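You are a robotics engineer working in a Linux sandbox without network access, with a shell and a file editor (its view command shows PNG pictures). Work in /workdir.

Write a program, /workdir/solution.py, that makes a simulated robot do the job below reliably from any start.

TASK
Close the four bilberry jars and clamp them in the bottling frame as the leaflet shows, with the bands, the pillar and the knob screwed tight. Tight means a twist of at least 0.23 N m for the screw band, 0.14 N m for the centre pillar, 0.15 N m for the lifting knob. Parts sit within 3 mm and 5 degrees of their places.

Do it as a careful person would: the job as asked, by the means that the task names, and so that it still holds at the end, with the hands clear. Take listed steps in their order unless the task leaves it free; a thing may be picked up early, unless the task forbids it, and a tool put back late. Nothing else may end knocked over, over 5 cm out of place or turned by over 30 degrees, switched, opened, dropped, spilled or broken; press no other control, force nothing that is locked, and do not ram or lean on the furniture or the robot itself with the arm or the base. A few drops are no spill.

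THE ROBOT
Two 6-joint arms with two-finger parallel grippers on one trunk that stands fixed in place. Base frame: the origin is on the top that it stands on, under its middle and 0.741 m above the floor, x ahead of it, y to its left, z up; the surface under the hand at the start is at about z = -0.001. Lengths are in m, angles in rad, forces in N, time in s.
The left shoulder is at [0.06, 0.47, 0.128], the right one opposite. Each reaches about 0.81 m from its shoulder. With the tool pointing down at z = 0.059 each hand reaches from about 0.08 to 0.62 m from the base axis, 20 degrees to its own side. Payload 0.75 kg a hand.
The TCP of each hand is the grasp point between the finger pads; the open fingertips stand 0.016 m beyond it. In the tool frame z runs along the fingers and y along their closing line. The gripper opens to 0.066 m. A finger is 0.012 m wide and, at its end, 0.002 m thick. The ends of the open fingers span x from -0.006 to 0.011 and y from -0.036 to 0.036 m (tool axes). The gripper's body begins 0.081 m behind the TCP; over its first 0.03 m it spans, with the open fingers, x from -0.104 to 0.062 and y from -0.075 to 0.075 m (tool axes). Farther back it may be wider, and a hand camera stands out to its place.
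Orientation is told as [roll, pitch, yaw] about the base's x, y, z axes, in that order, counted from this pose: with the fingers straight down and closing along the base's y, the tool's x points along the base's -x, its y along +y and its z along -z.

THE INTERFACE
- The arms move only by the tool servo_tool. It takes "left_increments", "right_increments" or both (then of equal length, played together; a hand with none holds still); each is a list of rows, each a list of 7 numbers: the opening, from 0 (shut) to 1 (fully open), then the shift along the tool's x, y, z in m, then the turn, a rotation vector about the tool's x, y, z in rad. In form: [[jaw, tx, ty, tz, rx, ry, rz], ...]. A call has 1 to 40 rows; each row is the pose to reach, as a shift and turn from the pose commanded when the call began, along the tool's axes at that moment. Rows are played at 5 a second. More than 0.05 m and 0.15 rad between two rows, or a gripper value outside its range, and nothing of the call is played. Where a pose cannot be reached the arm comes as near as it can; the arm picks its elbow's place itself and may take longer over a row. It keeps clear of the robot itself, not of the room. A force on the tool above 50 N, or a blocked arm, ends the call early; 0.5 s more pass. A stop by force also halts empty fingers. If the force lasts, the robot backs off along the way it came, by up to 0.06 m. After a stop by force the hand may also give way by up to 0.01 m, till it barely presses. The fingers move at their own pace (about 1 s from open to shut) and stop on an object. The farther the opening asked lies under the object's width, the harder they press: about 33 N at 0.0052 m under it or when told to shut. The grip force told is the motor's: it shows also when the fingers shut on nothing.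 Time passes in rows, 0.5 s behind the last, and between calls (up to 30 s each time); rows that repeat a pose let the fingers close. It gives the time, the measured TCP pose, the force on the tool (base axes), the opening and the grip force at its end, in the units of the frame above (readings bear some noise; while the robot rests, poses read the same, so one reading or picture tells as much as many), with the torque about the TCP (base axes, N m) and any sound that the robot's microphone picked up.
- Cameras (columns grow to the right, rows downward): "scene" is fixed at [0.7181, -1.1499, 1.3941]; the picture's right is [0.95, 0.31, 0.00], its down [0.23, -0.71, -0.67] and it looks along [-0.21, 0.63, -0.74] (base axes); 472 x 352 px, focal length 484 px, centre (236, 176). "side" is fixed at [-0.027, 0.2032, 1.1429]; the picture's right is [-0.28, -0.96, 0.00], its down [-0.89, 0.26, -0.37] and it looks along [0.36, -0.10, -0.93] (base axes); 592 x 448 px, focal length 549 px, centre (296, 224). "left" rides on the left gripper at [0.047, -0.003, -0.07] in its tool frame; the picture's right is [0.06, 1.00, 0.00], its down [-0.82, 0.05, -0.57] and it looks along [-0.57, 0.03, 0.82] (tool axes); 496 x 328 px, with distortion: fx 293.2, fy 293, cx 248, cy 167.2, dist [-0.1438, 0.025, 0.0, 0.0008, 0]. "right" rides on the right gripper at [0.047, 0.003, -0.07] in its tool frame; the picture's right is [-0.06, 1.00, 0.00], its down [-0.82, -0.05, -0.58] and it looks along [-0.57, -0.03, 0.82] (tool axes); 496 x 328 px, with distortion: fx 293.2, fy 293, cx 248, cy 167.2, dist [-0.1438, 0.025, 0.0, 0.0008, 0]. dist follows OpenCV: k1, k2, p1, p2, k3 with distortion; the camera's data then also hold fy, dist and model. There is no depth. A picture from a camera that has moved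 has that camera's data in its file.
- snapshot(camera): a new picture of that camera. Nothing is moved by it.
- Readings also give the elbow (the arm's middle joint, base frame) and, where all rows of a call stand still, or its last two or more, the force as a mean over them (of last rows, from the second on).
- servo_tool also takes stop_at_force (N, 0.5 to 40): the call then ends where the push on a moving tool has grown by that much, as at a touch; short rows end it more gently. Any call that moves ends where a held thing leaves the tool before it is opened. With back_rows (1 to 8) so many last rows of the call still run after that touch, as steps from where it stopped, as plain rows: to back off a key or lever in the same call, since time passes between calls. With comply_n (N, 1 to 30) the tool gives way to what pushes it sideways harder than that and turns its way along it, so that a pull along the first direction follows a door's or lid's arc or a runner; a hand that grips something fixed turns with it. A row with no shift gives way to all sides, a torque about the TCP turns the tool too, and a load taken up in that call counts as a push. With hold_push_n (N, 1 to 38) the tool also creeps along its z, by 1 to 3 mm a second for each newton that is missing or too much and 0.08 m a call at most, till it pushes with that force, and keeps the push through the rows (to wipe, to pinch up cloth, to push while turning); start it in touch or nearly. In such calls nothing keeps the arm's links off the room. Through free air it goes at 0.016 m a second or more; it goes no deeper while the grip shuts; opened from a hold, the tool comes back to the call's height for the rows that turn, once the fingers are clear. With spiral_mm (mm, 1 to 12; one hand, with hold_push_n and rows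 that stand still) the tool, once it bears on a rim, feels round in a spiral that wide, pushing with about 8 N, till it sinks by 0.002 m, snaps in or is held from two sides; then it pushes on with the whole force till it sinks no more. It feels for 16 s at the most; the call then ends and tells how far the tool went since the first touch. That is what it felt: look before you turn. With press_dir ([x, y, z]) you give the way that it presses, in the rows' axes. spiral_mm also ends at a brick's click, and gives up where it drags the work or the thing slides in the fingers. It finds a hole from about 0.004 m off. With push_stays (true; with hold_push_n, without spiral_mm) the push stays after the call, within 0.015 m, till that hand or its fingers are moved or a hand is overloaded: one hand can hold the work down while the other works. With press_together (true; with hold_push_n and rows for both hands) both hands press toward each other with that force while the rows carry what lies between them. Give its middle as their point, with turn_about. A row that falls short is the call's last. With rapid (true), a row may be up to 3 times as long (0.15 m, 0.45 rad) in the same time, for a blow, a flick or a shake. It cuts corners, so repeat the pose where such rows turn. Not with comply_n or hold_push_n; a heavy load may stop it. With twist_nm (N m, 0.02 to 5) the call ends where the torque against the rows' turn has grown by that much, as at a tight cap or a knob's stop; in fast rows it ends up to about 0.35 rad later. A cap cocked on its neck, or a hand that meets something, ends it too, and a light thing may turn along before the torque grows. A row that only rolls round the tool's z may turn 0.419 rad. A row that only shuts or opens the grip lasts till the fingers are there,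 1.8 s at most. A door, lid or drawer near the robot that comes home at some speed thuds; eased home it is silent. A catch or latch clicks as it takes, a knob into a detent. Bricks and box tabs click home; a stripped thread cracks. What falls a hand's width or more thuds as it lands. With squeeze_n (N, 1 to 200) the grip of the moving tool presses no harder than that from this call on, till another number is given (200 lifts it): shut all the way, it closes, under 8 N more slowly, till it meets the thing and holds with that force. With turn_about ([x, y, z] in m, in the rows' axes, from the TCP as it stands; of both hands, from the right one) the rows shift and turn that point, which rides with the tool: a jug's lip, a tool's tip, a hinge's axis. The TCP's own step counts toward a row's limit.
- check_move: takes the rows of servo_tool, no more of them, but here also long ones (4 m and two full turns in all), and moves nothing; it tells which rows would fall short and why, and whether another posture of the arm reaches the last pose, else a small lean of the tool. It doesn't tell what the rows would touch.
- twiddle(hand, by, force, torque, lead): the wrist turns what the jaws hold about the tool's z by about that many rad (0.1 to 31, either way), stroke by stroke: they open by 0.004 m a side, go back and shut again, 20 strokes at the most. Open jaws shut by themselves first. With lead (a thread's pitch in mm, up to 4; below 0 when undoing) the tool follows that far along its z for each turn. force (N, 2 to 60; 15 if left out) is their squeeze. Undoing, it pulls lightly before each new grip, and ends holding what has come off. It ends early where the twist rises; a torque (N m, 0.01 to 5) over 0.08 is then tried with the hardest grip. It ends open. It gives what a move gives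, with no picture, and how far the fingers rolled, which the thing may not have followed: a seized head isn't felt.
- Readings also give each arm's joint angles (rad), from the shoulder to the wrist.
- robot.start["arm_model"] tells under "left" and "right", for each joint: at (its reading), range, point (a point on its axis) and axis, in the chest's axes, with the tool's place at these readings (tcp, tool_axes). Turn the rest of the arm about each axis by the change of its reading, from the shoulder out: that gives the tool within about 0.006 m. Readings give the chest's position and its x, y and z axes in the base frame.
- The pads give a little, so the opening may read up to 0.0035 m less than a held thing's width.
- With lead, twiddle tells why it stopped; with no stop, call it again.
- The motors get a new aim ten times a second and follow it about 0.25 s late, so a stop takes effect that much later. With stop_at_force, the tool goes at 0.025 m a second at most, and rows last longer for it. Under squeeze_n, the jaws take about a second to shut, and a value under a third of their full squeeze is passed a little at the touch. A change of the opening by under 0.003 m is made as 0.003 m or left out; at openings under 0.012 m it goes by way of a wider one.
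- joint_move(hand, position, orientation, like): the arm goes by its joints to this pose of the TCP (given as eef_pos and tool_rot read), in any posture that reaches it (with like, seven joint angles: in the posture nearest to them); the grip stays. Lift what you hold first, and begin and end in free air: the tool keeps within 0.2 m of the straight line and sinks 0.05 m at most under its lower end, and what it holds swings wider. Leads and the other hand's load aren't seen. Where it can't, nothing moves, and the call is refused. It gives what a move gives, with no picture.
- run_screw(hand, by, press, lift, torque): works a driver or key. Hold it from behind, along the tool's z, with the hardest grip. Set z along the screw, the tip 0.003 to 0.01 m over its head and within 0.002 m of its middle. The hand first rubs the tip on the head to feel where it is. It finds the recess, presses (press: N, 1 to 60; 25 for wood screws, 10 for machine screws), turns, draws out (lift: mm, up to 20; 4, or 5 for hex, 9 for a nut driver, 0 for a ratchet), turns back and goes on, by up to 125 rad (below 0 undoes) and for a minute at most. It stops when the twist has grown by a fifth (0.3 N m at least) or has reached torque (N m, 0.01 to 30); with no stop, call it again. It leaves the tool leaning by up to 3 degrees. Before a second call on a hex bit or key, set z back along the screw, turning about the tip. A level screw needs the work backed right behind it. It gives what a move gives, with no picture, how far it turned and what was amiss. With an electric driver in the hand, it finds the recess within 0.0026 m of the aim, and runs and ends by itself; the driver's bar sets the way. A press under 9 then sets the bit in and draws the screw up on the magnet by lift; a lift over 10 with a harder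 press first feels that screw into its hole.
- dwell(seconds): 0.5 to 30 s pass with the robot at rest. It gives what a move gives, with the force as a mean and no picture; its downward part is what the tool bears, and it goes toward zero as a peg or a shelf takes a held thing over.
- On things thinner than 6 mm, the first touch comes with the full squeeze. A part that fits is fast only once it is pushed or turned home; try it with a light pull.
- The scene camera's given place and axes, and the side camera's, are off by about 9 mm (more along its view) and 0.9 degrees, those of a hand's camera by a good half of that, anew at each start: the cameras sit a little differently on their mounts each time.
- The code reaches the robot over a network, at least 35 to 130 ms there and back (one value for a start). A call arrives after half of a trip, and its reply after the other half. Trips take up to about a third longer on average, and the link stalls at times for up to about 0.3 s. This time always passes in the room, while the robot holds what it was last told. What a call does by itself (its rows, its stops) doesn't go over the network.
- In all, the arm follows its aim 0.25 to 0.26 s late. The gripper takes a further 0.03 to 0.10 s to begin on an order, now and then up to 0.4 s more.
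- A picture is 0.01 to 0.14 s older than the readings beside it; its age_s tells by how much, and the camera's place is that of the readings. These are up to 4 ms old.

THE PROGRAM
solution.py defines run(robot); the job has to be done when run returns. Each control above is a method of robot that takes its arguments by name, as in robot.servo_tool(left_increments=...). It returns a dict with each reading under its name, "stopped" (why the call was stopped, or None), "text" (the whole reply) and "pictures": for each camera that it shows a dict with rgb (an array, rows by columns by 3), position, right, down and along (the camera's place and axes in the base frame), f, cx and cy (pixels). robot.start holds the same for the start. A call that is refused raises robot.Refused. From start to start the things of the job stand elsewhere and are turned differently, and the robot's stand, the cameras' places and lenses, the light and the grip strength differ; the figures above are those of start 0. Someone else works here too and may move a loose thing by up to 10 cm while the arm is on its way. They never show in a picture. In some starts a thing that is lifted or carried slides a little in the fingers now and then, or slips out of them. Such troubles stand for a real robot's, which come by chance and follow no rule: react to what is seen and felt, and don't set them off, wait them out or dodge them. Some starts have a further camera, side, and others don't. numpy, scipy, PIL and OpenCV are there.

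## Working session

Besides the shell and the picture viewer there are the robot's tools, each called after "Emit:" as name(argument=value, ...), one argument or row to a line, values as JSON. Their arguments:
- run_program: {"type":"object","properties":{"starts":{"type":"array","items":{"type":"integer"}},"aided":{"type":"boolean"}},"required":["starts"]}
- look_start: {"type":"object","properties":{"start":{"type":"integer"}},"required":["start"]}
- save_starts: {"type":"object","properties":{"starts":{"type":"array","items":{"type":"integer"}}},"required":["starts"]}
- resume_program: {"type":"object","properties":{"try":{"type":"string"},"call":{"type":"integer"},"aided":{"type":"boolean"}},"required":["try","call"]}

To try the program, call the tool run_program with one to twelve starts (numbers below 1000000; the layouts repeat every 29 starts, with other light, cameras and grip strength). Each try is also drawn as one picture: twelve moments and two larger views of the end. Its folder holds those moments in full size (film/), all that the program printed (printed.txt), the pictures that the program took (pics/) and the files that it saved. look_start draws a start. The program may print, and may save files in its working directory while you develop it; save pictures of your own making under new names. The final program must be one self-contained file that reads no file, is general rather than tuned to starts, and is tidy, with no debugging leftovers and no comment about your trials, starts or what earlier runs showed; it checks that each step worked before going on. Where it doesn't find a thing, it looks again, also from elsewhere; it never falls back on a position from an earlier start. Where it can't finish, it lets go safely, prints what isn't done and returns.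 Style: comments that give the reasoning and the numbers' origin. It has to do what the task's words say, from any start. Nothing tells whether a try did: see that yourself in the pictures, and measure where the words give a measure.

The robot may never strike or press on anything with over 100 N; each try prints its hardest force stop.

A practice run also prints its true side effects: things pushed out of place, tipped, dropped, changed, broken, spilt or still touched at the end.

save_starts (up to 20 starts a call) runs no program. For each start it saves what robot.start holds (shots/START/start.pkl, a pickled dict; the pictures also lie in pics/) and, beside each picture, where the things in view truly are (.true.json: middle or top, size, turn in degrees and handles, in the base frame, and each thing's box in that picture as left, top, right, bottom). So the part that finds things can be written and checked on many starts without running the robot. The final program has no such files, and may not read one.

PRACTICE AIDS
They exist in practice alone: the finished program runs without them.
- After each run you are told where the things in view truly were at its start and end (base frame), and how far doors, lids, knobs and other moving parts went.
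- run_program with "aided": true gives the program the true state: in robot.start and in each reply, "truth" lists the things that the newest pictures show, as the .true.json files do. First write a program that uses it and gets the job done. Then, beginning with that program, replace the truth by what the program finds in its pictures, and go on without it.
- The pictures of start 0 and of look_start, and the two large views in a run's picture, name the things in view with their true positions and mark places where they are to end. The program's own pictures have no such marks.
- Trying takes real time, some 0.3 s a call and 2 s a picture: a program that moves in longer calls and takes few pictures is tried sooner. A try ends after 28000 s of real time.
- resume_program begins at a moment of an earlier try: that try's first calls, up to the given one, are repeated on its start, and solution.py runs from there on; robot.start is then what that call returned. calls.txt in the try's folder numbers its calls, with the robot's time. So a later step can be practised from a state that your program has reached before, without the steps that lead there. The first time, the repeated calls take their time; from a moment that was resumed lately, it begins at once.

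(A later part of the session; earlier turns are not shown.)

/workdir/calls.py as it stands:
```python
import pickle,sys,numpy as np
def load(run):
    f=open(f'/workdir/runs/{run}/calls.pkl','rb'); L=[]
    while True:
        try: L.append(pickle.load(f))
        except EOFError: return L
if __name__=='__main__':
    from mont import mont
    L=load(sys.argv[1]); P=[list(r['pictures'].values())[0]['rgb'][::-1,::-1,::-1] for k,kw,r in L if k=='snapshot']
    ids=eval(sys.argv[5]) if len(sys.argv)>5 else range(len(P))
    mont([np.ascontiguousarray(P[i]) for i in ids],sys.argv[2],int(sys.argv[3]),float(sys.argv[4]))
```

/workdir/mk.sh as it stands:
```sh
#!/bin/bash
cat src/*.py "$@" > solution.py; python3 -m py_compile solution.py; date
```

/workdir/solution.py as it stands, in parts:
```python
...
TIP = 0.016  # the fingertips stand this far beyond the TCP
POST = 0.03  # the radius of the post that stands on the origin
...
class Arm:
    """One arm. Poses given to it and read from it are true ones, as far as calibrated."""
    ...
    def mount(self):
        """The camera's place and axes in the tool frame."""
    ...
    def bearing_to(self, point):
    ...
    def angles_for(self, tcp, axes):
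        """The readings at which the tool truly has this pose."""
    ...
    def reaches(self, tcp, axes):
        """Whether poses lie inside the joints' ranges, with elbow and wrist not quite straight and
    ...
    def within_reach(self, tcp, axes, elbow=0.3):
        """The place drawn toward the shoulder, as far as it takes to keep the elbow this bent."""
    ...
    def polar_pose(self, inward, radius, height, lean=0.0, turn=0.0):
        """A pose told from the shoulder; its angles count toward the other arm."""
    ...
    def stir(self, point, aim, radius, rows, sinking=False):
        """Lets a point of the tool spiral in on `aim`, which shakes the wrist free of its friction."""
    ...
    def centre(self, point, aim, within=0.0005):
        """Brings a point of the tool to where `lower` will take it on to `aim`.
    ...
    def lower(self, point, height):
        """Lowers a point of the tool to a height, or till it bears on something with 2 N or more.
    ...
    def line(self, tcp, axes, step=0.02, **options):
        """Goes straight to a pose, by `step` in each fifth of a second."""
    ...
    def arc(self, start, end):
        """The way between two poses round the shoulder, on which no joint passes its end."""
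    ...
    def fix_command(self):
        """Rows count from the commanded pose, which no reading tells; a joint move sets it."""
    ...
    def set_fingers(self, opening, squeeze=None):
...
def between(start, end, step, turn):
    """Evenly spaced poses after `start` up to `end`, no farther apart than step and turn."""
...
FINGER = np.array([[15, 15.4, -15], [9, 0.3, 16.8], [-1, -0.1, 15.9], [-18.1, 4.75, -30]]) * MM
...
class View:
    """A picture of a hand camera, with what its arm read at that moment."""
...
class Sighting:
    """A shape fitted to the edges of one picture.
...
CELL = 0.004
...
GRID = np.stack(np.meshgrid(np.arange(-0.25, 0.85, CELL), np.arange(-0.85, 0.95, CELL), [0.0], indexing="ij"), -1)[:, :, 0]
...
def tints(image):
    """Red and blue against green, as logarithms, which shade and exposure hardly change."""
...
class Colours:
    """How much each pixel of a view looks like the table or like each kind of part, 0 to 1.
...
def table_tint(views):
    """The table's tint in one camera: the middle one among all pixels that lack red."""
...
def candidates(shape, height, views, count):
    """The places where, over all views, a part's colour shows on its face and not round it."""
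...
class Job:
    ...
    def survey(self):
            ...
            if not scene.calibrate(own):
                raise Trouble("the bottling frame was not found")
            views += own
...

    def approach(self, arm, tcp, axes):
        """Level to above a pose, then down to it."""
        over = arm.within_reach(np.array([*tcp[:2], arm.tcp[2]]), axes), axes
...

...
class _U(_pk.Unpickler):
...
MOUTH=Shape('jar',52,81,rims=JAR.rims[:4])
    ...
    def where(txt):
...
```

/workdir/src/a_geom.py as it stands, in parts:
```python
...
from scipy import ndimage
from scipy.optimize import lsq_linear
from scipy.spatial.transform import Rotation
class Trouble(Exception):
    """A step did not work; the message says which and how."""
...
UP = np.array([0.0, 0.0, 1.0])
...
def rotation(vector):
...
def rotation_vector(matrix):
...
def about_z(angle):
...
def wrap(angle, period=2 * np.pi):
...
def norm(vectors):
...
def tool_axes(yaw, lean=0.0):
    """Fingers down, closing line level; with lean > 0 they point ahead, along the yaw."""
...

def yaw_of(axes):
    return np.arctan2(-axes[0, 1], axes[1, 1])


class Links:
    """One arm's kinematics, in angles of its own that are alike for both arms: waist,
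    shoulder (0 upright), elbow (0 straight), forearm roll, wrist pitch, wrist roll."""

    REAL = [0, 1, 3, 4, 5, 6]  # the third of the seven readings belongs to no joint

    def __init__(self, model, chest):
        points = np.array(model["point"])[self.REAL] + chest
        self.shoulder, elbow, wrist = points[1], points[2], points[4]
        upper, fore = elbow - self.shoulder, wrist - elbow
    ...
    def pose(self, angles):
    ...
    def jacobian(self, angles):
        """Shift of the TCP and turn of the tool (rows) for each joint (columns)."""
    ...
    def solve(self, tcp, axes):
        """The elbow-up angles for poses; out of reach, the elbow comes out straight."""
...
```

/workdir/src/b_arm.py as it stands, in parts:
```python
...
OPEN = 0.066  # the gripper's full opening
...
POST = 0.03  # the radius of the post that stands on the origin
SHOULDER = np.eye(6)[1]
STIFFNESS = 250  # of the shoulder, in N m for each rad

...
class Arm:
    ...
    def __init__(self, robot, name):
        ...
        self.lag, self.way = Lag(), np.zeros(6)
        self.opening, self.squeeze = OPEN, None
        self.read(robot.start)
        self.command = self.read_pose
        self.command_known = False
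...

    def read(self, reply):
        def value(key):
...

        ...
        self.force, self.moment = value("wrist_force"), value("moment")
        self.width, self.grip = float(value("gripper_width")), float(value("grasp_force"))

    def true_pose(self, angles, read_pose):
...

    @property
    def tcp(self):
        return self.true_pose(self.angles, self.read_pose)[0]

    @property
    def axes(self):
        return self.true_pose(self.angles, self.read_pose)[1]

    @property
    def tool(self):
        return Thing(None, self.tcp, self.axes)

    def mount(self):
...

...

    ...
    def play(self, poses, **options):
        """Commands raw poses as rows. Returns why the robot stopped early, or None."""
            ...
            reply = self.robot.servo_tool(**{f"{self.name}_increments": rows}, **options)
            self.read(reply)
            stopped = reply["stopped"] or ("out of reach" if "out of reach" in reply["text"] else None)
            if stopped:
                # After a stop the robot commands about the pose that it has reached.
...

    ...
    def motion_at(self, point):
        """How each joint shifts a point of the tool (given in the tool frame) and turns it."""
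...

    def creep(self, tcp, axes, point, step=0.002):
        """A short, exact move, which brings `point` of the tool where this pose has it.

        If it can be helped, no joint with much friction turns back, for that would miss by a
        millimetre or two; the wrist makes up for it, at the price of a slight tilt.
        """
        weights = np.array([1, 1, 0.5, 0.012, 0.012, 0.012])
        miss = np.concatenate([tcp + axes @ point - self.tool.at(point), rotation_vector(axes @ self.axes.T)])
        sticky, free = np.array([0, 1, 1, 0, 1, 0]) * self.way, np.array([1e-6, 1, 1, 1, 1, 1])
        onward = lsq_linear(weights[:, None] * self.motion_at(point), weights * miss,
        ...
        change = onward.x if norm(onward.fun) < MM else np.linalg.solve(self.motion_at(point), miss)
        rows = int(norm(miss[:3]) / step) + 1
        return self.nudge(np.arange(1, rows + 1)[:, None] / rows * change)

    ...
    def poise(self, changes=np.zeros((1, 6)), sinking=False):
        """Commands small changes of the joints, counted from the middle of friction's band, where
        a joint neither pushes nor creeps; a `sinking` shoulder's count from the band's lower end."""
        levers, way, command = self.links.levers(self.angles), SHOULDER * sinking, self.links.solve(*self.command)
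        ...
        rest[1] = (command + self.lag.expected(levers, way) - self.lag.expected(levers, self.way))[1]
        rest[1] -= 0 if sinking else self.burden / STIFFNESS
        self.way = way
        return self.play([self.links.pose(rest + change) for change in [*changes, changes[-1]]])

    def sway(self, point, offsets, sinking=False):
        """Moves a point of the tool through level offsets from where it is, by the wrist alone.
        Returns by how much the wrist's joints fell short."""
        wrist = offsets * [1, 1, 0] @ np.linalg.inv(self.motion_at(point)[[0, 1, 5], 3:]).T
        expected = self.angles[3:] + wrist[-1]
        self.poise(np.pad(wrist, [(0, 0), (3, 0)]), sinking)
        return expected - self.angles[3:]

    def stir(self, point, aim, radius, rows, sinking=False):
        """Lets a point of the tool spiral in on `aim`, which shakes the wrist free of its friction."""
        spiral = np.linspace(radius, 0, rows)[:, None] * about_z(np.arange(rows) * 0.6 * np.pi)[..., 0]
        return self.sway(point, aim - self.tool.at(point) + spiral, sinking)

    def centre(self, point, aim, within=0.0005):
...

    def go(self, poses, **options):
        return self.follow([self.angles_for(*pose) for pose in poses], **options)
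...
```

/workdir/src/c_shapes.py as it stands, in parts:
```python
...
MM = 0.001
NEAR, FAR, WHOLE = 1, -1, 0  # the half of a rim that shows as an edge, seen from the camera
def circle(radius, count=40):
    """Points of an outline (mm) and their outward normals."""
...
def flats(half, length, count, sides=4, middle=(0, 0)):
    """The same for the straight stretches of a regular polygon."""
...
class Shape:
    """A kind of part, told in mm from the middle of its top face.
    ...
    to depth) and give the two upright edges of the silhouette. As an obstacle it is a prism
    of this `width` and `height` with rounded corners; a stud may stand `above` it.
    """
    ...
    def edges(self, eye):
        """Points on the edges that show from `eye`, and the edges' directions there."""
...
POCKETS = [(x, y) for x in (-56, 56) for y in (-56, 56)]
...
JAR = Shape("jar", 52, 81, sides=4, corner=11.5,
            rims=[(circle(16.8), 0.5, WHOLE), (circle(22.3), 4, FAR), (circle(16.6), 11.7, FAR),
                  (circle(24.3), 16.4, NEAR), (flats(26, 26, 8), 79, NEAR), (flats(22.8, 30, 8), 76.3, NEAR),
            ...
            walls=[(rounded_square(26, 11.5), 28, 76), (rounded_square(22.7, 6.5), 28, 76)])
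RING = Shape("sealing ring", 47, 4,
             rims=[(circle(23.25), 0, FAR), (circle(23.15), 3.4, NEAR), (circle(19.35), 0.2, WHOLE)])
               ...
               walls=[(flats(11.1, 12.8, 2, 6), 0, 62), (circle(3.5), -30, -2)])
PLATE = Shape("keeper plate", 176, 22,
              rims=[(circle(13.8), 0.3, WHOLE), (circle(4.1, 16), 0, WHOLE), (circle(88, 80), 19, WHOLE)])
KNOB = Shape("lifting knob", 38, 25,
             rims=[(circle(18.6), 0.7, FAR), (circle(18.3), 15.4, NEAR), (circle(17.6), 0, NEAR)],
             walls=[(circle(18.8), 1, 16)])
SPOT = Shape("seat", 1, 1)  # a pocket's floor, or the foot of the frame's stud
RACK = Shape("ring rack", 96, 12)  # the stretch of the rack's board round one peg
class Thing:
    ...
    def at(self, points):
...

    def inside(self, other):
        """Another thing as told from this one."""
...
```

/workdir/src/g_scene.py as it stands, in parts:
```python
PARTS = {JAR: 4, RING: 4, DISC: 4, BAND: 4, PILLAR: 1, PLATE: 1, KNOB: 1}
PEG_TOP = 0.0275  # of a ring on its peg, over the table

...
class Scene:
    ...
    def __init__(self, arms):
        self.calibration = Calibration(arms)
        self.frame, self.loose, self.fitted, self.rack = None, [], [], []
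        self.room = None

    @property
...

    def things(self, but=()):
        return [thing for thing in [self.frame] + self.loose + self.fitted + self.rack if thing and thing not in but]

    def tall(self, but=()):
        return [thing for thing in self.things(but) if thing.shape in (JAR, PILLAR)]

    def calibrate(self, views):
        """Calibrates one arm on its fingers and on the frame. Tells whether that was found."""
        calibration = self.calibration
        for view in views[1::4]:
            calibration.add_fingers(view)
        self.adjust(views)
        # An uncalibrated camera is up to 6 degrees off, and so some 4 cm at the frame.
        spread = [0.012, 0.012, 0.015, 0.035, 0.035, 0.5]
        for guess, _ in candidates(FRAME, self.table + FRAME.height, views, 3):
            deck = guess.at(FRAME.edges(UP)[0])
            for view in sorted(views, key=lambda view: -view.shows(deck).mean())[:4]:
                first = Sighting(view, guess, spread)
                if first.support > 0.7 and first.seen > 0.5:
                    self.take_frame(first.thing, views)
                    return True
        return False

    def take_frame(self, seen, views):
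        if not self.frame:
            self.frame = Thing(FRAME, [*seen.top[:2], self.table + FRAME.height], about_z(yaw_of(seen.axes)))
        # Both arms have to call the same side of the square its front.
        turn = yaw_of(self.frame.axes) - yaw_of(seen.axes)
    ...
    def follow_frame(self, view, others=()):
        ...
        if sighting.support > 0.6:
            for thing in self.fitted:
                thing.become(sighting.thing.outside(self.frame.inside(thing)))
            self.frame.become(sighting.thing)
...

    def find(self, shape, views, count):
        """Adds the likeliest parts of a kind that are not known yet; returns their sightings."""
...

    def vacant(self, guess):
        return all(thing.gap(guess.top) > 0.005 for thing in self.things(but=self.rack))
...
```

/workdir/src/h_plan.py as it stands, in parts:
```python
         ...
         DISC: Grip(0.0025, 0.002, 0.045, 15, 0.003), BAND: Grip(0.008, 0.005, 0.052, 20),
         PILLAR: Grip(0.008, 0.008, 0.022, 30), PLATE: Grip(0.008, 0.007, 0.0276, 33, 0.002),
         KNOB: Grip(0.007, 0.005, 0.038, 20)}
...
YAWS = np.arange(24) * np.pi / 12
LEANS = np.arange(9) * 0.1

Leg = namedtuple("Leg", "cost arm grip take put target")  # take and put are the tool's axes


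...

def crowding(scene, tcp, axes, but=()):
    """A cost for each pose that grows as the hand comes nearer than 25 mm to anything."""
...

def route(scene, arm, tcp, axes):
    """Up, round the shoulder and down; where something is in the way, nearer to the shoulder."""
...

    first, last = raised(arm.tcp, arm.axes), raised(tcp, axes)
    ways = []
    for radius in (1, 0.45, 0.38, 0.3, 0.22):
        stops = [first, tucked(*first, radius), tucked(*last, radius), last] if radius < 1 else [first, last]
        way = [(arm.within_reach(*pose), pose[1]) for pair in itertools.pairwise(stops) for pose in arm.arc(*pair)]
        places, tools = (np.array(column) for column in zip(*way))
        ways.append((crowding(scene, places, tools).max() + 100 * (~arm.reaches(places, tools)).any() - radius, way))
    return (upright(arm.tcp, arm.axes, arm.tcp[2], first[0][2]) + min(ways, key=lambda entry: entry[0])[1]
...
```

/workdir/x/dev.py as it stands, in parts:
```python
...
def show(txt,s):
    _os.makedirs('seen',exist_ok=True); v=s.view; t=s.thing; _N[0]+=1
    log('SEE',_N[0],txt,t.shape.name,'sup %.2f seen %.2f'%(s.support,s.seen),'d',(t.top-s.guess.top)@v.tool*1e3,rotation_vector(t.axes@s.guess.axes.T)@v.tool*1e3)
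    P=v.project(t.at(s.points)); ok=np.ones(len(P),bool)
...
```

```bash
cd /workdir && cp -r src /tmp/src_bak_033 && python3 - <<'EOF'
import re
def sub(f,a,b,n=1):
    s=open(f).read(); assert a in s,(f,a); open(f,'w').write(s.replace(a,b,n))
f='src/a_geom.py'
sub(f,'''def yaw_of(axes):
    return np.arctan2(-axes[0, 1], axes[1, 1])
''','''def yaw_of(axes):
    return np.arctan2(-axes[..., 0, 1], axes[..., 1, 1])


def tilt_of(axes):
    """How far a tool's or a part's z is from plumb."""
    return np.arccos(np.minimum(abs(axes[..., 2, 2]), 1))


def ahead_of(axes):
    """The level direction in which a hand's camera looks."""
    return about_z(yaw_of(axes))[..., 0]
''')
f='src/b_arm.py'
sub(f,'SHOULDER = np.eye(6)[1]\n','SHOULDER, ROLL = np.eye(6)[[1, 5]]\n')
sub(f,'''        self.opening, self.squeeze = OPEN, None
''','''        self.opening, self.squeeze = OPEN, None
        self.grip = self.held = None  # how it holds a part, and that part in the tool frame
''')
sub(f,'''        self.width, self.grip = float(value("gripper_width")), float(value("grasp_force"))
''','''        self.width = float(value("gripper_width"))
''')
sub(f,'''        a joint neither pushes nor creeps; a `sinking` shoulder's count from the band's lower end."""''',
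'''        a joint neither pushes nor creeps. A `sinking` shoulder's count from the band's lower end,
        and it goes on pressing with up to 1 N m."""''')
sub(f,'''        rest[1] -= 0 if sinking else self.burden / STIFFNESS
''','''        rest[1] -= max(self.burden - sinking, 0) / STIFFNESS
''')
sub(f,'''    def creep(self, tcp, axes, point, step=0.002):
        """A short, exact move, which brings `point` of the tool where this pose has it.

        If it can be helped, no joint with much friction turns back, for that would miss by a
        millimetre or two; the wrist makes up for it, at the price of a slight tilt.
        """
        weights = np.array([1, 1, 0.5, 0.012, 0.012, 0.012])
        miss = np.concatenate([tcp + axes @ point - self.tool.at(point), rotation_vector(axes @ self.axes.T)])
''','''    def creep(self, point, aim, axes, tilt=0.05):
        """A short, exact move, which brings a point of the tool to `aim`.

        If it can be helped, no joint with much friction turns back, for that would miss by a
        millimetre or two; the wrist makes up for it, and may `tilt` the tool that much.
        """
        weights = np.array([1, 1, 0.5] + [MM / tilt] * 3)
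        miss = np.concatenate([aim - self.tool.at(point), rotation_vector(axes @ self.axes.T)])
''')
sub(f,'rows = int(norm(miss[:3]) / step) + 1','rows = int(norm(miss[:3]) / 0.004) + 1')
sub(f,'''        """Moves a point of the tool through level offsets from where it is, by the wrist alone.
        Returns by how much the wrist's joints fell short."""''','''        """Moves a point of the tool through level offsets from where it is, by the wrist alone."""''')
sub(f,'''        expected = self.angles[3:] + wrist[-1]
''','')
sub(f,'''        return expected - self.angles[3:]
''','')
sub(f,'''        """Lets a point of the tool spiral in on `aim`, which shakes the wrist free of its friction."""
        spiral = np.linspace(radius, 0, rows)[:, None] * about_z(np.arange(rows) * 0.6 * np.pi)[..., 0]
        return self.sway(point, aim - self.tool.at(point) + spiral, sinking)
''','''        """Lets a point of the tool spiral in on `aim`, which shakes the wrist free of its friction."""
        spiral = np.linspace(radius, 0, rows)[:, None] * about_z(np.arange(rows) * 0.6 * np.pi)[..., 0]
        return self.sway(point, aim - self.tool.at(point) + spiral, sinking)
''')
# restore the return value, which centre uses
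sub(f,'''from where it is, by the wrist alone."""
        wrist = offsets * [1, 1, 0] @ np.linalg.inv(self.motion_at(point)[[0, 1, 5], 3:]).T
        self.poise(np.pad(wrist, [(0, 0), (3, 0)]), sinking)
''','''from where it is, by the wrist alone.
        Returns by how much the wrist's joints fell short."""
        wrist = offsets * [1, 1, 0] @ np.linalg.inv(self.motion_at(point)[[0, 1, 5], 3:]).T
        expected = self.angles[3:] + wrist[-1]
        self.poise(np.pad(wrist, [(0, 0), (3, 0)]), sinking)
        return expected - self.angles[3:]
''')
sub(f,'''    def go(self, poses, **options):''','''    @property
    def twist(self):
        """The torque with which the wrist screws in, its own friction included."""
        return -self.moment @ self.read_pose[1][:, 2]

    def roll(self, by, step, lead=0.0, **options):
        """Rolls the wrist by `step` a row; the shoulder follows a thread down by `lead` a turn."""
        way = ROLL - SHOULDER * lead / (2 * np.pi) / self.links.jacobian(self.angles)[2, 1]
        command, angles = self.links.solve(*self.command), np.linspace(0, by, int(abs(by) / step) + 2)
        return self.play([self.links.pose(command + angle * way) for angle in [*angles[1:], by]], **options)

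    def go(self, poses, **options):''')
sub(f,'''        self.read(reply)
        self.command_known = not reply["stopped"]
''','''        self.read(reply)
        self.way, self.command_known = np.zeros(6), not reply["stopped"]
''')
f='src/c_shapes.py'
sub(f,'''PLATE = Shape("keeper plate", 176, 22,
              rims=[(circle(13.8), 0.3, WHOLE), (circle(4.1, 16), 0, WHOLE), (circle(88, 80), 19, WHOLE)])''','''PLATE = Shape("keeper plate", 176, 22, above=-18,
              rims=[(circle(13.8), 0.3, WHOLE), (circle(4.1, 16), 0, WHOLE), (circle(87.7, 80), 19, WHOLE)])''')
sub(f,'a stud may stand `above` it.','its upper end lies `above` the top.')
sub(f,'''rims=[(circle(18.6), 0.7, FAR), (circle(18.3), 15.4, NEAR), (circle(17.6), 0, NEAR)],
             walls=[(circle(18.8), 1, 16)])''','''rims=[(circle(18.8), 0.7, FAR), (circle(18.5), 15.4, NEAR), (circle(17.8), 0, NEAR)],
             walls=[(circle(19), 1, 16)])''')
sub(f,'''SPOT = Shape("seat", 1, 1)  # a pocket's floor, or the foot of the frame's stud''','''SPOT = Shape("seat", 1, 1)  # the middle of a pocket or of the frame, level with the frame's top''')
sub(f,'''    def inside(self, other):''','''    @property
    def foot(self):
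        return self.at([0, 0, -self.shape.height])

    def inside(self, other):''')
EOF
python3 - <<'EOF'
import pickle,glob
from calls import load
S=set()
for d in glob.glob('/workdir/runs/*/calls.pkl'):
    n=d.split('/')[-2]
    if int(n[:3])<9: continue
    try: L=load(n)
    except Exception as e: continue
    for k,kw,r in L:
        if r.get('stopped'): S.add(r['stopped'])
        if 'refused' in r: S.add('REF '+r['refused'][:100])
print(S); print([k for k in L[-1][2]])
EOF
```

```text
{'stopped in row 11 (right hand): the force on the tool passed its limit at 53 N (the readings are from after the stop); the commanded pose is now the measured one', 'stopped in row 2 (left hand): the held thing left the tool; the commanded pose is now the measured one', 'stopped in row 3 (right hand): the held thing left the tool; the commanded pose is now the measured one', 'stopped in row 6 (right hand): the held thing left the tool; the commanded pose is now the measured one', 'stopped in row 1 (left hand): the held thing left the tool; the commanded pose is now the measured one', 'stopped in row 5 (right hand): the held thing left the tool; the commanded pose is now the measured one', 'the force on the tool changed by as much as was asked; the commanded pose is now the measured one', 'stopped in row 5 (left hand): the held thing left the tool; the commanded pose is now the measured one', 'stopped in row 6 (left hand): the torque grew by the amount asked; the commanded pose is now the measured one', 'stopped in row 2 (right hand): the held thing left the tool; the commanded pose is now the measured one', 'the arm has no room for the strokes', 'REF row 1 steps farther than a row can; nothing moved', 'stopped in row 8 (right hand): the held thing left the tool; the commanded pose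 is now the measured one', 'stopped in row 40 (left hand): the torque grew by the amount asked; the commanded pose is now the measured one', 'stopped in row 7 (right hand): the force on the tool passed its limit at 54 N (the readings are from after the stop); the commanded pose is now the measured one', 'stopped in row 4 (right hand): the held thing left the tool; the commanded pose is now the measured one', 'the grip shut on nothing'}
['stopped', 'text', 'taken', 'truth', 'pictures']
```

```bash
cd /workdir && python3 - <<'EOF'
def sub(f,a,b,n=1):
    s=open(f).read(); assert a in s,(f,a); open(f,'w').write(s.replace(a,b,n))
f='src/g_scene.py'
sub(f,'''PARTS = {JAR: 4, RING: 4, DISC: 4, BAND: 4, PILLAR: 1, PLATE: 1, KNOB: 1}
''','''PARTS = {JAR: 4, RING: 4, DISC: 4, BAND: 4, PILLAR: 1, PLATE: 1, KNOB: 1}  # in the leaflet's order
# How a part sits: its top over the frame's top; how far above home it meets its mate, and the
# fingertips meet a ledge; its thread's length and pitch (all felt with the hand); the task's torque.
Fit = namedtuple("Fit", "top entry ledge thread pitch torque", defaults=[0] * 6)
FITS = {JAR: Fit(0.056, 0.025), RING: Fit(0.057, 0.003, 0.003), DISC: Fit(0.062, 0.007, 0.0075),
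        BAND: Fit(0.064, 0.018, 0, 0.006, 0.003, 0.23), PILLAR: Fit(0.0635, 0.0125, 0, 0.0037, 0.00125, 0.14),
        PLATE: Fit(0.087, 0.032), KNOB: Fit(0.112, 0.011, 0, 0.0075, 0.00125, 0.15)}
''')
sub(f,'''        self.frame, self.loose, self.fitted, self.rack = None, [], [], []
        self.room = None
''','''        self.frame, self.loose, self.rack = None, [], []
        self.stacks = []  # what stands in each pocket and on the frame's middle, from below
        self.hints = {shape: [] for shape in PARTS}  # places that are worth a closer look
        self.room = None
''')
sub(f,'''    def things(self, but=()):
        return [thing for thing in [self.frame] + self.loose + self.fitted + self.rack if thing and thing not in but]
''','''    def things(self, but=()):
        return [thing for thing in sum(self.stacks, [self.frame] + self.loose + self.rack) if thing not in but]

    def lying(self, shape):
        return [thing for thing in self.loose if thing.shape is shape]

    def waiting(self, shape):
        """The stacks that still lack a part of this kind."""
        stacks = self.stacks[:4] if PARTS[shape] == 4 else self.stacks[4:]
        return [stack for stack in stacks if all(thing.shape is not shape for thing in stack)]

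    def missing(self, shape):
        return len(self.waiting(shape)) - len(self.lying(shape))

    def seat(self, stack, shape):
        return Thing(shape, [*stack[-1].top[:2], stack[0].top[2] + FITS[shape].top], about_z(yaw_of(stack[-1].axes)))

    def lose(self, part, how):
        """Forgets a part but for the place to begin looking, and makes the Trouble to raise."""
        self.loose = [thing for thing in self.loose if thing is not part]
        self.hints[part.shape].insert(0, part.top)
        return Trouble(f"the {part.shape.name} {how}")
''')
sub(f,'''about_z(yaw_of(seen.axes)))
        # Both''','''about_z(yaw_of(seen.axes)))
        # Both''')
sub(f,'''            for thing in self.fitted:
''','''            for thing in sum(self.stacks, []):
''')
s=open(f).read()
a=s.index('    def find(self, shape, views, count):'); b=s.index('    def vacant(')
s=s[:a]+'''    def find(self, shape, views):
        """Adds the likeliest of the parts of a kind that are missing; returns their sightings."""
        found = []
        for height in [shape.height] + [PEG_TOP] * (shape is RING):
            for guess, colour in candidates(shape, self.table + height, views, 12):
                if self.vacant(guess) and colour > 0.15:
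                    found.append((*self.confirm(guess, views), colour))
        evidence = []
        for merit, thing, sightings, colour in sorted(found, key=lambda entry: -entry[0] - 0.3 * entry[3]):
            if self.missing(shape) and self.vacant(thing):
                log('  found', shape.name, merit, colour, thing.top * 1e3)
                if merit > 0.55:
                    self.loose.append(thing)
                    evidence += [(sighting, thing) for sighting in sightings]
                else:
                    self.hints[shape].append(thing.top)
        return evidence

    def take_stock(self, views):
        """Finds all parts, which refines the calibration once more, and maps the room."""
        self.stacks = [[Thing(SPOT, self.frame.top)] for _ in range(5)]
        for shape in PARTS:
            self.calibration.evidence += self.find(shape, views)
            self.adjust(views)
        self.calibration.evidence = []
        self.stacks = [[Thing(SPOT, self.frame.at([x * MM, y * MM, 0]), self.frame.axes)] for x, y in POCKETS + [(0, 0)]]
        self.rack = [Thing(RACK, [*ring.top[:2], self.table + RACK.height]) for ring in self.lying(RING)]
        self.map_room(views)

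'''+s[b:]
open(f,'w').write(s)

f='src/h_plan.py'
sub(f,'PLATE: Grip(0.008, 0.007, 0.0276, 33, 0.002)','PLATE: Grip(0.008, 0.007, 0.0295, 33, 0.002)')
sub(f,'LEANS = np.arange(9) * 0.1','LEANS = np.array([0, 0.05, 0.1, 0.2, 0.3, 0.4, 0.5, 0.6, 0.7, 0.8])')
s=open(f).read()
a=s.index('def crowding('); b=s.index('def route(')
s=s[:a]+'''def lookout(scene, seat, grip, axes):
    """Where the TCP halts before a seat: the camera sees past the held part, which clears the jars."""
    back = {JAR: 0.07, RING: 0.07, DISC: 0.07, PLATE: 0.03}.get(seat.shape, 0.1) + 0.06 * tilt_of(axes)
    rise = max(scene.table + 0.12 - seat.foot[2], FITS[seat.shape].entry + 0.025)
    return grip_place(seat, grip, axes) + rise * UP - ahead_of(axes) * back[..., None]


def crowding(scene, tcp, axes, but=(), hand=HAND):
    """A cost for each pose that grows as the hand comes nearer than 25 mm to anything."""
    points = tcp[..., None, :] + hand @ np.swapaxes(axes, -1, -2)
    cells = np.moveaxis((points - GRID[0, 0])[..., :2] / CELL, -1, 0)
    # The leaflet's stand, the one tall thing near the work, leans back by a quarter.
    gaps = [ndimage.map_coordinates(scene.room, cells, order=1, mode="nearest") + 0.25 * points[..., 2],
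            norm(points[..., :2]) - POST - 0.02]
    gaps += [np.maximum(thing.gap(points), points[..., 2] - thing.top[2] - thing.shape.above)
             for thing in scene.things(but)]
    return ((np.clip(0.025 - np.min(gaps, -1), 0, 0.04) / 0.012) ** 4).sum(0)


def grip_costs(scene, arm, part, grip, axes, but):
    """How awkward it is to hold a part at its place with each of these axes, and to lift it."""
    tcp, seated = grip_place(part, grip, axes), scene.frame.gap(part.top) < 0
    raised = tcp + (0.01 + seated * FITS[part.shape].entry) * UP
    lifted, high = raised + 0.04 * UP, tcp + (scene.table + CRUISE - tcp[..., 2:]) * UP
    possible = (arm.reaches(tcp, axes) & arm.reaches(arm.within_reach(high, axes), axes)
                & (norm(arm.within_reach(raised, axes) - raised) < 1e-6))
    angles = arm.angles_for(tcp, axes)
    but = but + [thing for thing in scene.things() if thing.gap(part.top) < 0]
    # A nearly straight elbow makes the height unsteady, by up to 3 mm.
    cost = (crowding(scene, tcp, axes, but) + norm(arm.within_reach(lifted, axes, 0.5) - lifted) / 0.01
            + (tilt_of(axes) / 0.3) ** 2 + (angles[..., 3] / 0.4) ** 2 + (angles[..., 5] / 2.2) ** 2
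            + (0.7 / np.maximum(angles[..., 2], 0.1)) ** 4)
    if seated:
        halt = arm.within_reach(lookout(scene, part, grip, axes), axes)
        possible &= arm.reaches(halt, axes)
        # The wrist's roll does the screwing, so its axis should stand plumb.
        cost += crowding(scene, halt, axes, but) + bool(FITS[part.shape].thread) * (tilt_of(axes) / 0.02) ** 2
    return np.where(possible, cost, np.inf)


def grip_axes(part, by_flats=True):
    """The tool axes to choose from, by lean and yaw. What has flat sides is taken by two of them."""
    sides = part.shape.sides if by_flats else 0
    yaws = yaw_of(part.axes) + np.pi / 2 + np.arange(sides) * 2 * np.pi / sides if sides else YAWS
    return tool_axes(yaws, LEANS[:, None])


def best_leg(scene, arms, part, grip, target):
    """The easiest way to carry a part to a target. It stays level, so the tool keeps its lean."""
    takes, puts, legs = grip_axes(part), grip_axes(target, part.shape is JAR), []
    for arm in arms:
        costs = (grip_costs(scene, arm, part, grip, takes, [part])[:, :, None]
                 + grip_costs(scene, arm, target, grip, puts, [part])[:, None, :])
        lean, take, put = np.unravel_index(costs.argmin(), costs.shape)
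        legs.append(Leg(costs.min(), arm, grip, takes[lean, take], puts[lean, put], target))
    return min(legs, key=lambda leg: leg.cost)


def free_spots(scene, part):
    """Places on the bare table, near the frame, where a part could be laid down."""
    points = GRID[::6, ::6] + (scene.table + part.shape.height) * UP
    gaps = np.min([scene.room[::6, ::6]] + [thing.gap(points) for thing in scene.things([part])], 0)
    points = points[gaps > min(part.shape.width / 2 + 0.022, gaps.max() - MM)]
    nearest = np.argsort(norm((points - scene.frame.top) * [0.6, 1, 0]))[:40]
    return [Thing(part.shape, point) for point in points[nearest]]


def next_pair(scene, arms, shape):
    """Which part goes to which stack next, so that all of its kind go most easily.

    The hardest jar goes first, while the frame is still open; of the others the easiest does.
    """
    parts, stacks = scene.lying(shape), scene.waiting(shape)
    costs = np.array([[min(best_leg(scene, arms, part, GRIPS[shape], scene.seat(stack, shape)).cost, 100)
                       for stack in stacks] for part in parts])
    pairs = sorted(zip(*linear_sum_assignment(costs)), key=lambda pair: costs[pair], reverse=shape is JAR)
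    return parts[pairs[0][0]], stacks[pairs[0][1]]


def detour(scene, arms, part, seat):
    """A leg to a handier place on the table, for a ring on its peg or a part that lies badly."""
    grip = GRIPS[part.shape]
    on_peg = part.shape is RING and abs(part.top[2] - scene.table - PEG_TOP) < 0.006
    direct = np.inf if on_peg else best_leg(scene, arms, part, grip, seat).cost
    if direct < DETOUR:
        return None
    legs = [best_leg(scene, arms, part, CRADLE if on_peg else grip, spot) for spot in free_spots(scene, part)]
    costs = [0.5 * leg.cost + best_leg(scene, arms, leg.target, grip, seat).cost for leg in legs]
    return legs[np.argmin(costs)] if min(costs) + DETOUR < direct else None


def way_to_table(scene, arm):
    """A leg that rids a hand of the part that it holds."""
    puts, legs = tool_axes(YAWS, tilt_of(arm.held.axes)), []
    for spot in free_spots(scene, arm.held):
        costs = grip_costs(scene, arm, spot, arm.grip, puts, [])
        spot.axes = about_z(YAWS[costs.argmin()])
        legs.append(Leg(costs.min(), arm, arm.grip, None, puts[costs.argmin()], spot))
    return min(legs, key=lambda leg: leg.cost)


def stroke_range(scene, arm, stack, lean):
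    """The wrist's rolls, round the present one, through which the hand can turn without a touch."""
    # A leaning hand cants the part by the lean times the angle turned; 0.03 rad is harmless.
    steps = np.arange(0, max(0.03 / max(lean, 0.005), 0.6), 0.05)
    ends = []
    for turns in (-steps, steps):
        rolls, axes = arm.angles[5] + turns, arm.axes @ about_z(turns)
        crowded = crowding(scene, arm.tcp, axes, stack)
        free = (crowded < crowded[0] + 2) & (rolls > arm.links.low[5] + 0.1) & (rolls < arm.links.high[5] - 0.45)
        ends.append(rolls[max(np.cumprod(free).sum() - 1, 0)])
    return min(ends[0], ends[1] - 1.1), ends[1]


'''+s[b:]
s=s.replace('''
Leg = namedtuple(''','''DETOUR = 8  # what a second grip is reckoned to cost, where a lean of 0.3 rad costs 1

Leg = namedtuple(''')
s=s.replace('''    first, last = raised(arm.tcp, arm.axes), raised(tcp, axes)
    ways = []
''','''    first, last = raised(arm.tcp, arm.axes), raised(tcp, axes)
    hand, ways = HAND, []
    if arm.held and arm.held.shape is PLATE:
        hand = np.vstack([HAND, arm.held.at(PLATE.edges(UP)[0][::4])])
''').replace('crowding(scene, places, tools).max()','crowding(scene, places, tools, hand=hand).max()')
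open(f,'w').write(s)
sub('src/a_geom.py','from scipy.optimize import lsq_linear','from scipy.optimize import linear_sum_assignment, lsq_linear')
sub('src/c_shapes.py','''RING = Shape(''','''MOUTH = Shape("jar", 52, 81, rims=JAR.rims[:4])
RING = Shape(''')
EOF
cat > src/i_job.py <<'EOF'
# ----------------------------------------------------------------------------------------
# Handling one part
# ----------------------------------------------------------------------------------------


def approach(arm, tcp, axes):
    """Level to above a pose, then down to it."""
    over = arm.within_reach(np.array([*tcp[:2], arm.tcp[2]]), axes), axes
    if arm.go(between((arm.tcp, arm.axes), over, 0.025, 0.13) + between(over, (tcp, axes), 0.012, 0.13)):
        arm.fix_command()
        arm.line(tcp, axes, 0.012)


def tilted_back(arm, point, axes, drop):
    """The axes that turn into the given ones while the shoulder lowers a point by `drop`."""
    motion = arm.motion_at(point)[:, 1]
    return rotation(motion[3:] * drop / motion[2]) @ axes


def level_axes(arm, axes, seat, rise):
    """The planned axes, corrected for how the part sits in the fingers, as far as reach allows."""
    for share in (1, 0.5, 0):
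        level = rotation(share * (arm.grip is not CRADLE) * np.cross(axes @ arm.held.axes[:, 2], UP)) @ axes
        if seat.shape is JAR:
            level = about_z(wrap(yaw_of(seat.axes) - yaw_of(level @ arm.held.axes), np.pi / 2)) @ level
        if arm.reaches(seat.top + rise * UP - level @ arm.held.top, level):
            break
    return level


def set_down(arm, axes, seat, fit):
    """Centres the held part over its seat and lowers it till it rests. Tells how much too high."""
    foot, aim = arm.held.foot, seat.foot
    axes, hook = level_axes(arm, axes, seat, fit.entry + 0.01), np.zeros(3)
    if fit is FITS[RING]:
        # The ring's free side goes first, low and a little too far, and is drawn back against the neck.
        axes, hook = rotation(0.05 * ahead_of(axes)) @ axes, -0.0015 * axes[:, 1] * [1, 1, 0]
    rest = max(fit.thread, fit.ledge + ((foot - FINGER[1:3]) @ axes[2]).max())
    entry = max(fit.entry, rest)
    inside = max(entry - 0.006, rest)

    def height():
        log('  pose', (arm.tool.at(foot) - aim) @ about_z(yaw_of(axes)) * 1e3, 'tilt', ((arm.axes @ arm.held.axes)[:2, 2] * 1e3).round(), 'F', arm.force.round(), 'w', arm.width)
        return arm.tool.at(foot)[2] - aim[2]

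    start = tilted_back(arm, foot, axes, 0.01)
    approach(arm, aim + hook + (entry + 0.014) * UP - start @ foot, start)
    arm.creep(foot, aim + hook + (entry + 0.009) * UP, start)
    arm.centre(foot, aim + hook + entry * UP, 0.0005 if fit.entry else 0.005)
    arm.lower(foot, aim[2] + inside - MM)
    for radius in (0.004, 0.006, 0.008):
        if height() < max(entry - 0.0025, inside + 0.002) or not fit.entry:
            break
        log('  STIR', radius)
        arm.stir(foot, aim, radius, 16, True)
        arm.lower(foot, aim[2] + inside - MM)
    if inside > rest and height() < entry - 0.0025:
        if inside > rest + 0.004:
            arm.creep(foot, np.array([*arm.tool.at(foot)[:2], aim[2] + rest + 0.003]), axes, 0.01)
        arm.lower(foot, aim[2] + rest - 0.002)
    if hook.any():
        shake = np.outer([0, 1, -1, 0.5, 0], MM * ahead_of(axes))
        arm.sway(foot, np.linspace(0, aim - 0.8 * hook - arm.tool.at(foot), 5) + shake, True)
    return height() - rest


def let_go(arm):
    """Opens the fingers a little, draws them up clear and backs off to where the camera sees the part."""
    grip, arm.held = arm.grip, None
    arm.poise()
    arm.set_fingers(min(arm.width + (0.012 if grip.y else 0.008), OPEN))
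    clear = arm.tcp + (grip.touch + grip.beyond + 0.012) * UP
    arm.line(arm.within_reach(clear, arm.axes), arm.axes, 0.012)
    arm.grip, arm.opening = None, OPEN
    back = clear + 0.015 * UP - 0.025 * ahead_of(arm.axes) + grip.y * arm.axes[:, 1]
    arm.line(arm.within_reach(back, arm.axes), arm.axes)


def tighten(arm, torque):
    """Turns on in small steps with the hardest grip. Tells whether the torque was reached.

    The wrist's friction adds 0.04 N m to the reading and its noise 0.02; hence the margin.
    """
    arm.set_fingers(0, 200)
    end = arm.angles[5] + 0.2
    for _ in range(25):
        # The wrist gives by about a tenth of a rad for each N m.
        if arm.roll(np.clip(0.1 * (torque + 0.13 - arm.twist), 0.008, 0.03), 0.01) or arm.angles[5] > end:
            break
        log('    tight R %.3f tq %.2f' % (arm.angles[5], arm.twist), arm.force.round(), arm.width)
        if arm.twist > torque + 0.11:
            return True
    return False


def screw(arm, axes, seat, rolls):
    """Screws down the part that the hand has set on its thread, stroke by stroke between two
    rolls of the wrist. Returns the angle at which it came tight, or None if it never did."""
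    fit, grip = FITS[seat.shape], arm.grip
    point, turned = np.array([0, 0, TIP - grip.beyond]), 0.0
    arm.held = None
    for _ in range(60):
        begin = arm.angles[5]
        arm.poise(sinking=True)
        stopped = arm.roll(max(rolls[1] - begin, 0), 0.1, fit.pitch, twist_nm=0.12)
        tight = stopped and tighten(arm, fit.torque)
        turned += arm.angles[5] - begin
        log('  stroke %.2f R %.2f' % (turned, arm.angles[5]), (arm.tool.at(point) + grip.touch * UP - seat.top) * 1e3, (arm.axes[:2, 2] * 1e3).round(), arm.force.round(), arm.width, state(seat))
        left = fit.thread - fit.pitch * turned / (2 * np.pi)
        if tight or left < -2.5 * fit.pitch:
            return turned if tight else None
        if arm.angles[5] > rolls[1] - 0.2:
            middle = np.array([*arm.tool.at(point)[:2], seat.top[2] + max(left, 0) - grip.touch])
            arm.poise()
            arm.set_fingers(min(grip.width + 0.012, OPEN))
            if not arm.command_known:
                arm.fix_command()
            if norm(middle - arm.tool.at(point)) > 0.0025 or norm(arm.axes[:, 2] - axes[:, 2]) > 0.03:
                arm.creep(point, middle, rotation(np.cross(arm.axes[:, 2], axes[:, 2])) @ arm.axes, 0.01)
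                arm.centre(point, middle, MM)
            # Sixths of a turn bring the pads back on the pillar's flats.
            arm.roll(-np.pi / 3 * ((arm.angles[5] - rolls[0]) // (np.pi / 3)), 0.4)
        arm.set_fingers(0, grip.squeeze)
        if abs(arm.width - grip.width) > 0.004:
            break
    return None


# ----------------------------------------------------------------------------------------
# The job
# ----------------------------------------------------------------------------------------

# Poses as Arm.polar_pose takes them. The first looks sweep the table; the last five go round
# the frame with the wrist turned ever farther, which tells the joints' offsets apart.
PARKED = (0.0, 0.2, 0.3, -0.1)
SWEEP = [(inward, 0.2, 0.3, -0.15) for inward in (-0.7, -0.2, 0.3, 0.8, 1.3, 1.85)]
ROUND = [(1.15, 0.38, 0.26, 0, 1.0), (1.0, 0.42, 0.26, 0, 0.2), (0.9, 0.42, 0.26, 0.1, -0.6),
         (0.9, 0.42, 0.26, 0, -1.4), (1.0, 0.42, 0.24, -0.1, -2.3)]


class Job:
    def __init__(self, robot):
        self.robot = robot
        self.arms = [Arm(robot, "left"), Arm(robot, "right")]
        self.scene = Scene(self.arms)
        self.tints = {}  # the table's, in each arm's camera
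        self.busy = self.arms[1]  # the arm that is not parked

    def look(self, arm):
        return View(arm, self.robot.snapshot(camera=arm.name)["pictures"][arm.name])

    def check_hold(self, arm):
        if arm.held and arm.width < arm.grip.width - 0.003:
            part, arm.held = arm.tool.outside(arm.held), None
            raise self.scene.lose(part, "slipped out of the fingers")

    def travel(self, arm, tcp, axes):
        """A long way. Only one arm is ever over the work; the other is parked first."""
        if self.busy not in (arm, None):
            self.park()
        self.busy = arm
        for _ in range(4):
            if not arm.command_known and arm.tcp[2] > 0.05:
                arm.fix_command()
            mapped = self.scene.room is not None
            stopped = arm.go(route(self.scene, arm, tcp, axes) if mapped else arm.arc((arm.tcp, arm.axes), (tcp, axes)))
            self.check_hold(arm)
            if not stopped:
                return
            if norm(arm.tcp - arm.within_reach(tcp, axes)) < 0.015:
                arm.fix_command()
                return
            # A soft ring counts as having left the tool whenever it yields.
            if "left the tool" not in stopped:
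                break
        raise Trouble(f"the {arm.name} arm did not get through: {stopped}")

    def park(self):
        if self.busy:
            self.travel(self.busy, *self.busy.polar_pose(*PARKED))
        self.busy = None

    def tour(self, arm, poses):
        """Views from these poses, with their colours sorted out."""
        views = []
        for pose in poses:
            self.travel(arm, *pose)
            views.append(self.look(arm))
        for view in views:
            view.colours = Colours(view, self.tints.get(arm) or self.tints.setdefault(arm, table_tint(views)))
        return views

    def sweep(self, arm):
        return self.tour(arm, [arm.polar_pose(*pose) for pose in SWEEP + ROUND])

    def look_round(self, place):
        """Views of a place and of some 15 cm round it, from three sides."""
        arm = min(self.arms, key=lambda arm: norm(place - arm.links.shoulder))
        poses = []
        for turn in (-0.9, 0, 0.9):
            axes = tool_axes(arm.bearing_to(place) + turn)
            tcp = np.array([*place[:2], self.scene.table + CRUISE]) - np.outer([0.12, 0.08, 0.16, 0.03, 0.2], ahead_of(axes))
            tcp = arm.within_reach(tcp, axes, 0.5)
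            poses += [(spot, axes) for spot in tcp[arm.reaches(tcp, axes) & (crowding(self.scene, tcp, axes) < 1)][:1]]
        return self.tour(arm, poses)

    def survey(self):
        views = []
        for arm in self.arms:
            own = self.sweep(arm)
            if not self.scene.calibrate(own):
                raise Trouble("the bottling frame was not found")
            views += own
        self.scene.adjust(views)
        self.scene.take_stock(views)

    def search(self, shape):
        """Looks for missing parts: closely at the likely places, then over the whole table anew."""
        scene = self.scene
        for anew in (False, True):
            if anew and scene.missing(shape):
                scene.find(shape, [view for arm in self.arms for view in self.sweep(arm)])
            for place in scene.hints[shape][:4]:
                if scene.missing(shape):
                    log('SEARCH', shape.name, anew, place * 1e3)
                    scene.find(shape, self.look_round(place))
            scene.hints[shape] = []

    def locate(self, arm, part, spread):
        seen = Sighting(self.look(arm), part, standing(spread, 0.05 * bool(part.shape.sides)), self.scene.tall([part]))
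        show('take', seen)
        if not self.is_there(seen):
            raise self.scene.lose(part, "is not where it was")
        part.become(seen.thing)

    def is_there(self, seen):
        """Whether a sighting shows its part: by most of its edges, or by some and its colour."""
        if 0.3 < seen.support < 0.55:
            seen.view.colours = Colours(seen.view, self.tints[seen.view.arm])
            log('   colour', coloured_share(seen.view, seen.thing))
            return coloured_share(seen.view, seen.thing) > 0.4
        return seen.support >= 0.55

    def take(self, part, leg):
        scene, arm, grip, axes = self.scene, leg.arm, leg.grip, leg.take
        log('=====', part.shape.name, arm.name, 'lean', tilt_of(axes), 'cost', leg.cost, part.top * 1e3, leg.target.top * 1e3)
        # The first look is along the camera's line of sight to the fingertips, from above the jars.
        tcp, sight = grip_place(part, grip._replace(y=0), axes), axes @ (PADS - arm.mount()[0])
        self.travel(arm, tcp + sight * max(scene.table + 0.135 - tcp[2], 0.05) / sight[2], axes)
        self.locate(arm, part, 0.005)
        arm.grip, arm.opening = grip, grip.gape
        approach(arm, grip_place(part, grip, axes) + (grip.touch + grip.beyond + 0.012) * UP, axes)
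        self.locate(arm, part, 0.002)
        aim = grip_place(part, grip, axes) + axes @ PADS
        arm.creep(PADS, aim + 0.007 * UP, tilted_back(arm, PADS, axes, 0.007))
        arm.centre(PADS, aim, 0.0008)
        arm.lower(PADS, aim[2])
        arm.poise()
        arm.set_fingers(grip.width if grip is CRADLE else 0, grip.squeeze)
        log('  shut', (arm.tool.at(PADS) - aim) @ axes * 1e3, arm.force.round(), arm.width)
        if abs(arm.width - grip.width) > 0.003:
            raise Trouble(f"the fingers did not close on the {part.shape.name}")
        arm.held = arm.tool.inside(part)
        arm.held.top[1] = grip.y
        scene.loose.remove(part)
        # The first rows are short, so that a ring slides gently off its peg.
        arm.go([(arm.within_reach(arm.tcp + rise * MM * UP, axes), arm.axes) for rise in (1, 3, 6, 9, 12, 18, 26, 36, 50)])
        self.check_hold(arm)

    def sight_held(self, view):
        """Measures how the part sits in the fingers; it may have slid or swung about their closing line."""
        arm, part = view.arm, view.arm.tool.outside(view.arm.held)
        flat = part.shape in (RING, DISC)
        spread = np.array([0.002, 0.0005, 0.003, 0.08, 0.12, 0] if flat else [0.002, 0.0005, 0.002, 0.005, 0.04, 0.005])
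        seen = max((Sighting(view, part, spread * scale, axes=view.tool) for scale in (1, 3)), key=lambda s: s.support)
        show('held', seen)
        if not self.is_there(seen):
            raise Trouble(f"the {part.shape.name} does not show in the fingers")
        arm.held = arm.tool.inside(seen.thing)
        return seen.thing

    def sight_stack(self, view, stack, others=()):
        """Measures the frame and the uppermost part of a stack anew."""
        if not self.scene.follow_frame(view, others):
            raise Trouble("the bottling frame is not where it was")
        if len(stack) > 1:
            guess = self.scene.seat(stack, MOUTH if stack[-1].shape is JAR else stack[-1].shape, stack[-1].shape)
            seen = Sighting(view, guess, standing(MM), others)
            show('target', seen)
            if seen.support > 0.5:
                stack[-1].become(seen.thing)

    def lay(self, leg):
        """Lays the held part on the table and returns it."""
        arm, spot = leg.arm, leg.target
        self.travel(arm, grip_place(spot, leg.grip, leg.put) + 0.04 * UP, leg.put)
        set_down(arm, leg.put, spot, Fit())
        spot.axes = about_z(yaw_of(arm.axes @ arm.held.axes))
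        self.scene.loose.append(spot)
        let_go(arm)
        return spot

    def put(self, leg, stack):
        """Sets the held part on its stack, screws it tight if it has a thread, and checks it."""
        scene, arm, shape = self.scene, leg.arm, leg.target.shape
        self.travel(arm, lookout(scene, leg.target, leg.grip, leg.put), leg.put)
        view = self.look(arm)
        part = self.sight_held(view)
        if shape is not PLATE:
            self.sight_stack(view, stack, [part] * (shape is not RING))
        seat, fit = scene.seat(stack, shape), FITS[shape]
        excess = set_down(arm, leg.put, seat, fit)
        self.check_hold(arm)
        if excess > 0.005:
            raise Trouble(f"the {shape.name} does not go in")
        if fit.thread:
            turned = screw(arm, leg.put, seat, stroke_range(scene, arm, stack, tilt_of(leg.put)))
            log('  SCREWED', shape.name, turned)
        if shape is PILLAR:
            seat.axes = about_z(yaw_of(arm.axes) + np.pi / 2)
        let_go(arm)
        view = self.look(arm)
        scene.follow_frame(view, [seat])
        guess = Thing(shape, scene.seat(stack, shape).top, seat.axes)
        seen = Sighting(view, guess, [0.0015, 0.0015, 0.002, 0.04, 0.04, 0.02], scene.tall(stack))
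        show('set', seen)
        log('  RESULT', shape.name, 'ex %.1f' % (excess * 1e3), (seen.thing.top - guess.top) * 1e3, 'tilt %.1f' % np.degrees(tilt_of(seen.thing.axes)), 'sup %.2f' % seen.support, state(seat))
        stack.append(guess)

    def fit(self, part, stack):
        scene, seat = self.scene, self.scene.seat(stack, part.shape)
        if leg := detour(scene, self.arms, part, seat):
            self.take(part, leg)
            part = self.lay(leg)
        leg = best_leg(scene, self.arms, part, GRIPS[part.shape], seat)
        if leg.cost == np.inf:
            raise Trouble(f"the {part.shape.name} or its place is out of reach")
        if part.shape is PLATE:  # in the hand it hides the frame, so that is measured now
            self.travel(leg.arm, lookout(scene, seat, leg.grip, leg.put), leg.put)
            self.sight_stack(self.look(leg.arm), stack)
        self.take(part, leg)
        self.put(leg, stack)

    def free_hand(self):
        """Lays on the table what a hand still carries, or else just opens it and draws it back."""
        arm = self.busy
        try:
            if arm and arm.held:
                self.lay(way_to_table(self.scene, arm))
        finally:
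            if arm and arm.grip:
                let_go(arm)

    def assemble(self, shape):
        """Fits all parts of one kind. After a trouble it starts over from what it then sees."""
        troubles = 0
        while self.scene.waiting(shape):
            self.search(shape)
            if not self.scene.lying(shape):
                raise Trouble(f"a {shape.name} was not found")
            try:
                self.fit(*next_pair(self.scene, self.arms, shape))
            except Trouble as trouble:
                log('TROUBLE', trouble)
                troubles += 1
                if troubles > 6:
                    raise
                self.free_hand()
            save(self)


EOF
python3 - <<'EOF'
def sub(f,a,b,n=1):
    s=open(f).read(); assert a in s,(f,a); open(f,'w').write(s.replace(a,b,n))
f='/workdir/src/i_job.py'
sub(f,'''            guess = self.scene.seat(stack, MOUTH if stack[-1].shape is JAR else stack[-1].shape, stack[-1].shape)
''','''            guess = self.scene.seat(stack, stack[-1].shape)
            guess.shape = MOUTH if guess.shape is JAR else guess.shape
''')
EOF
cat >> x/dev.py <<'EOF'
def state(T):
    n='bilberry jar' if T.shape is JAR else T.shape.name; t=true(n,T.top); f=true('bottling frame',T.top); b=true('bilberry jar',T.top) if T.shape in (RING,DISC,BAND) else dict(centre=T.top,foot_top_z=f['foot_top_z'][:1]*2) if T.shape is JAR else dict(centre=f['centre'],foot_top_z=f['foot_top_z'][:1]*2)
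    d=(np.array(t['centre'])-b['centre'])[:2]*1e3
    return '| TRUE '+('off %.0f top %.0f tilt %d'%(norm(d),(t['foot_top_z'][1]-b['foot_top_z'][1])*1e3,t['tilt']) if norm(d)<40 else '?')+' fr %d %s'%(f['yaw'],(np.array(f['centre'][:2])*1e3).round())
EOF
cat > x/full.py <<'EOF'
def work(job,first=False,upto=None):
    try:
        if first: job.survey(); save(job)
        for shape in PARTS:
            job.assemble(shape)
            if shape is upto: break
        log('DONE')
    except Exception as e:
        log('FATAL',_tb.format_exc())
    try: job.free_hand(); job.park()
    except Exception as e: log('FATAL2',_tb.format_exc())
EOF
cat > x/r.py <<'EOF'
def run(robot): work(Job(Rec(robot)),True)
EOF
./mk.sh x/dev.py x/full.py x/r.py; python3 -m pyflakes solution.py 2>/dev/null | head
```

```text
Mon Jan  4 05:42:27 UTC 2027
```

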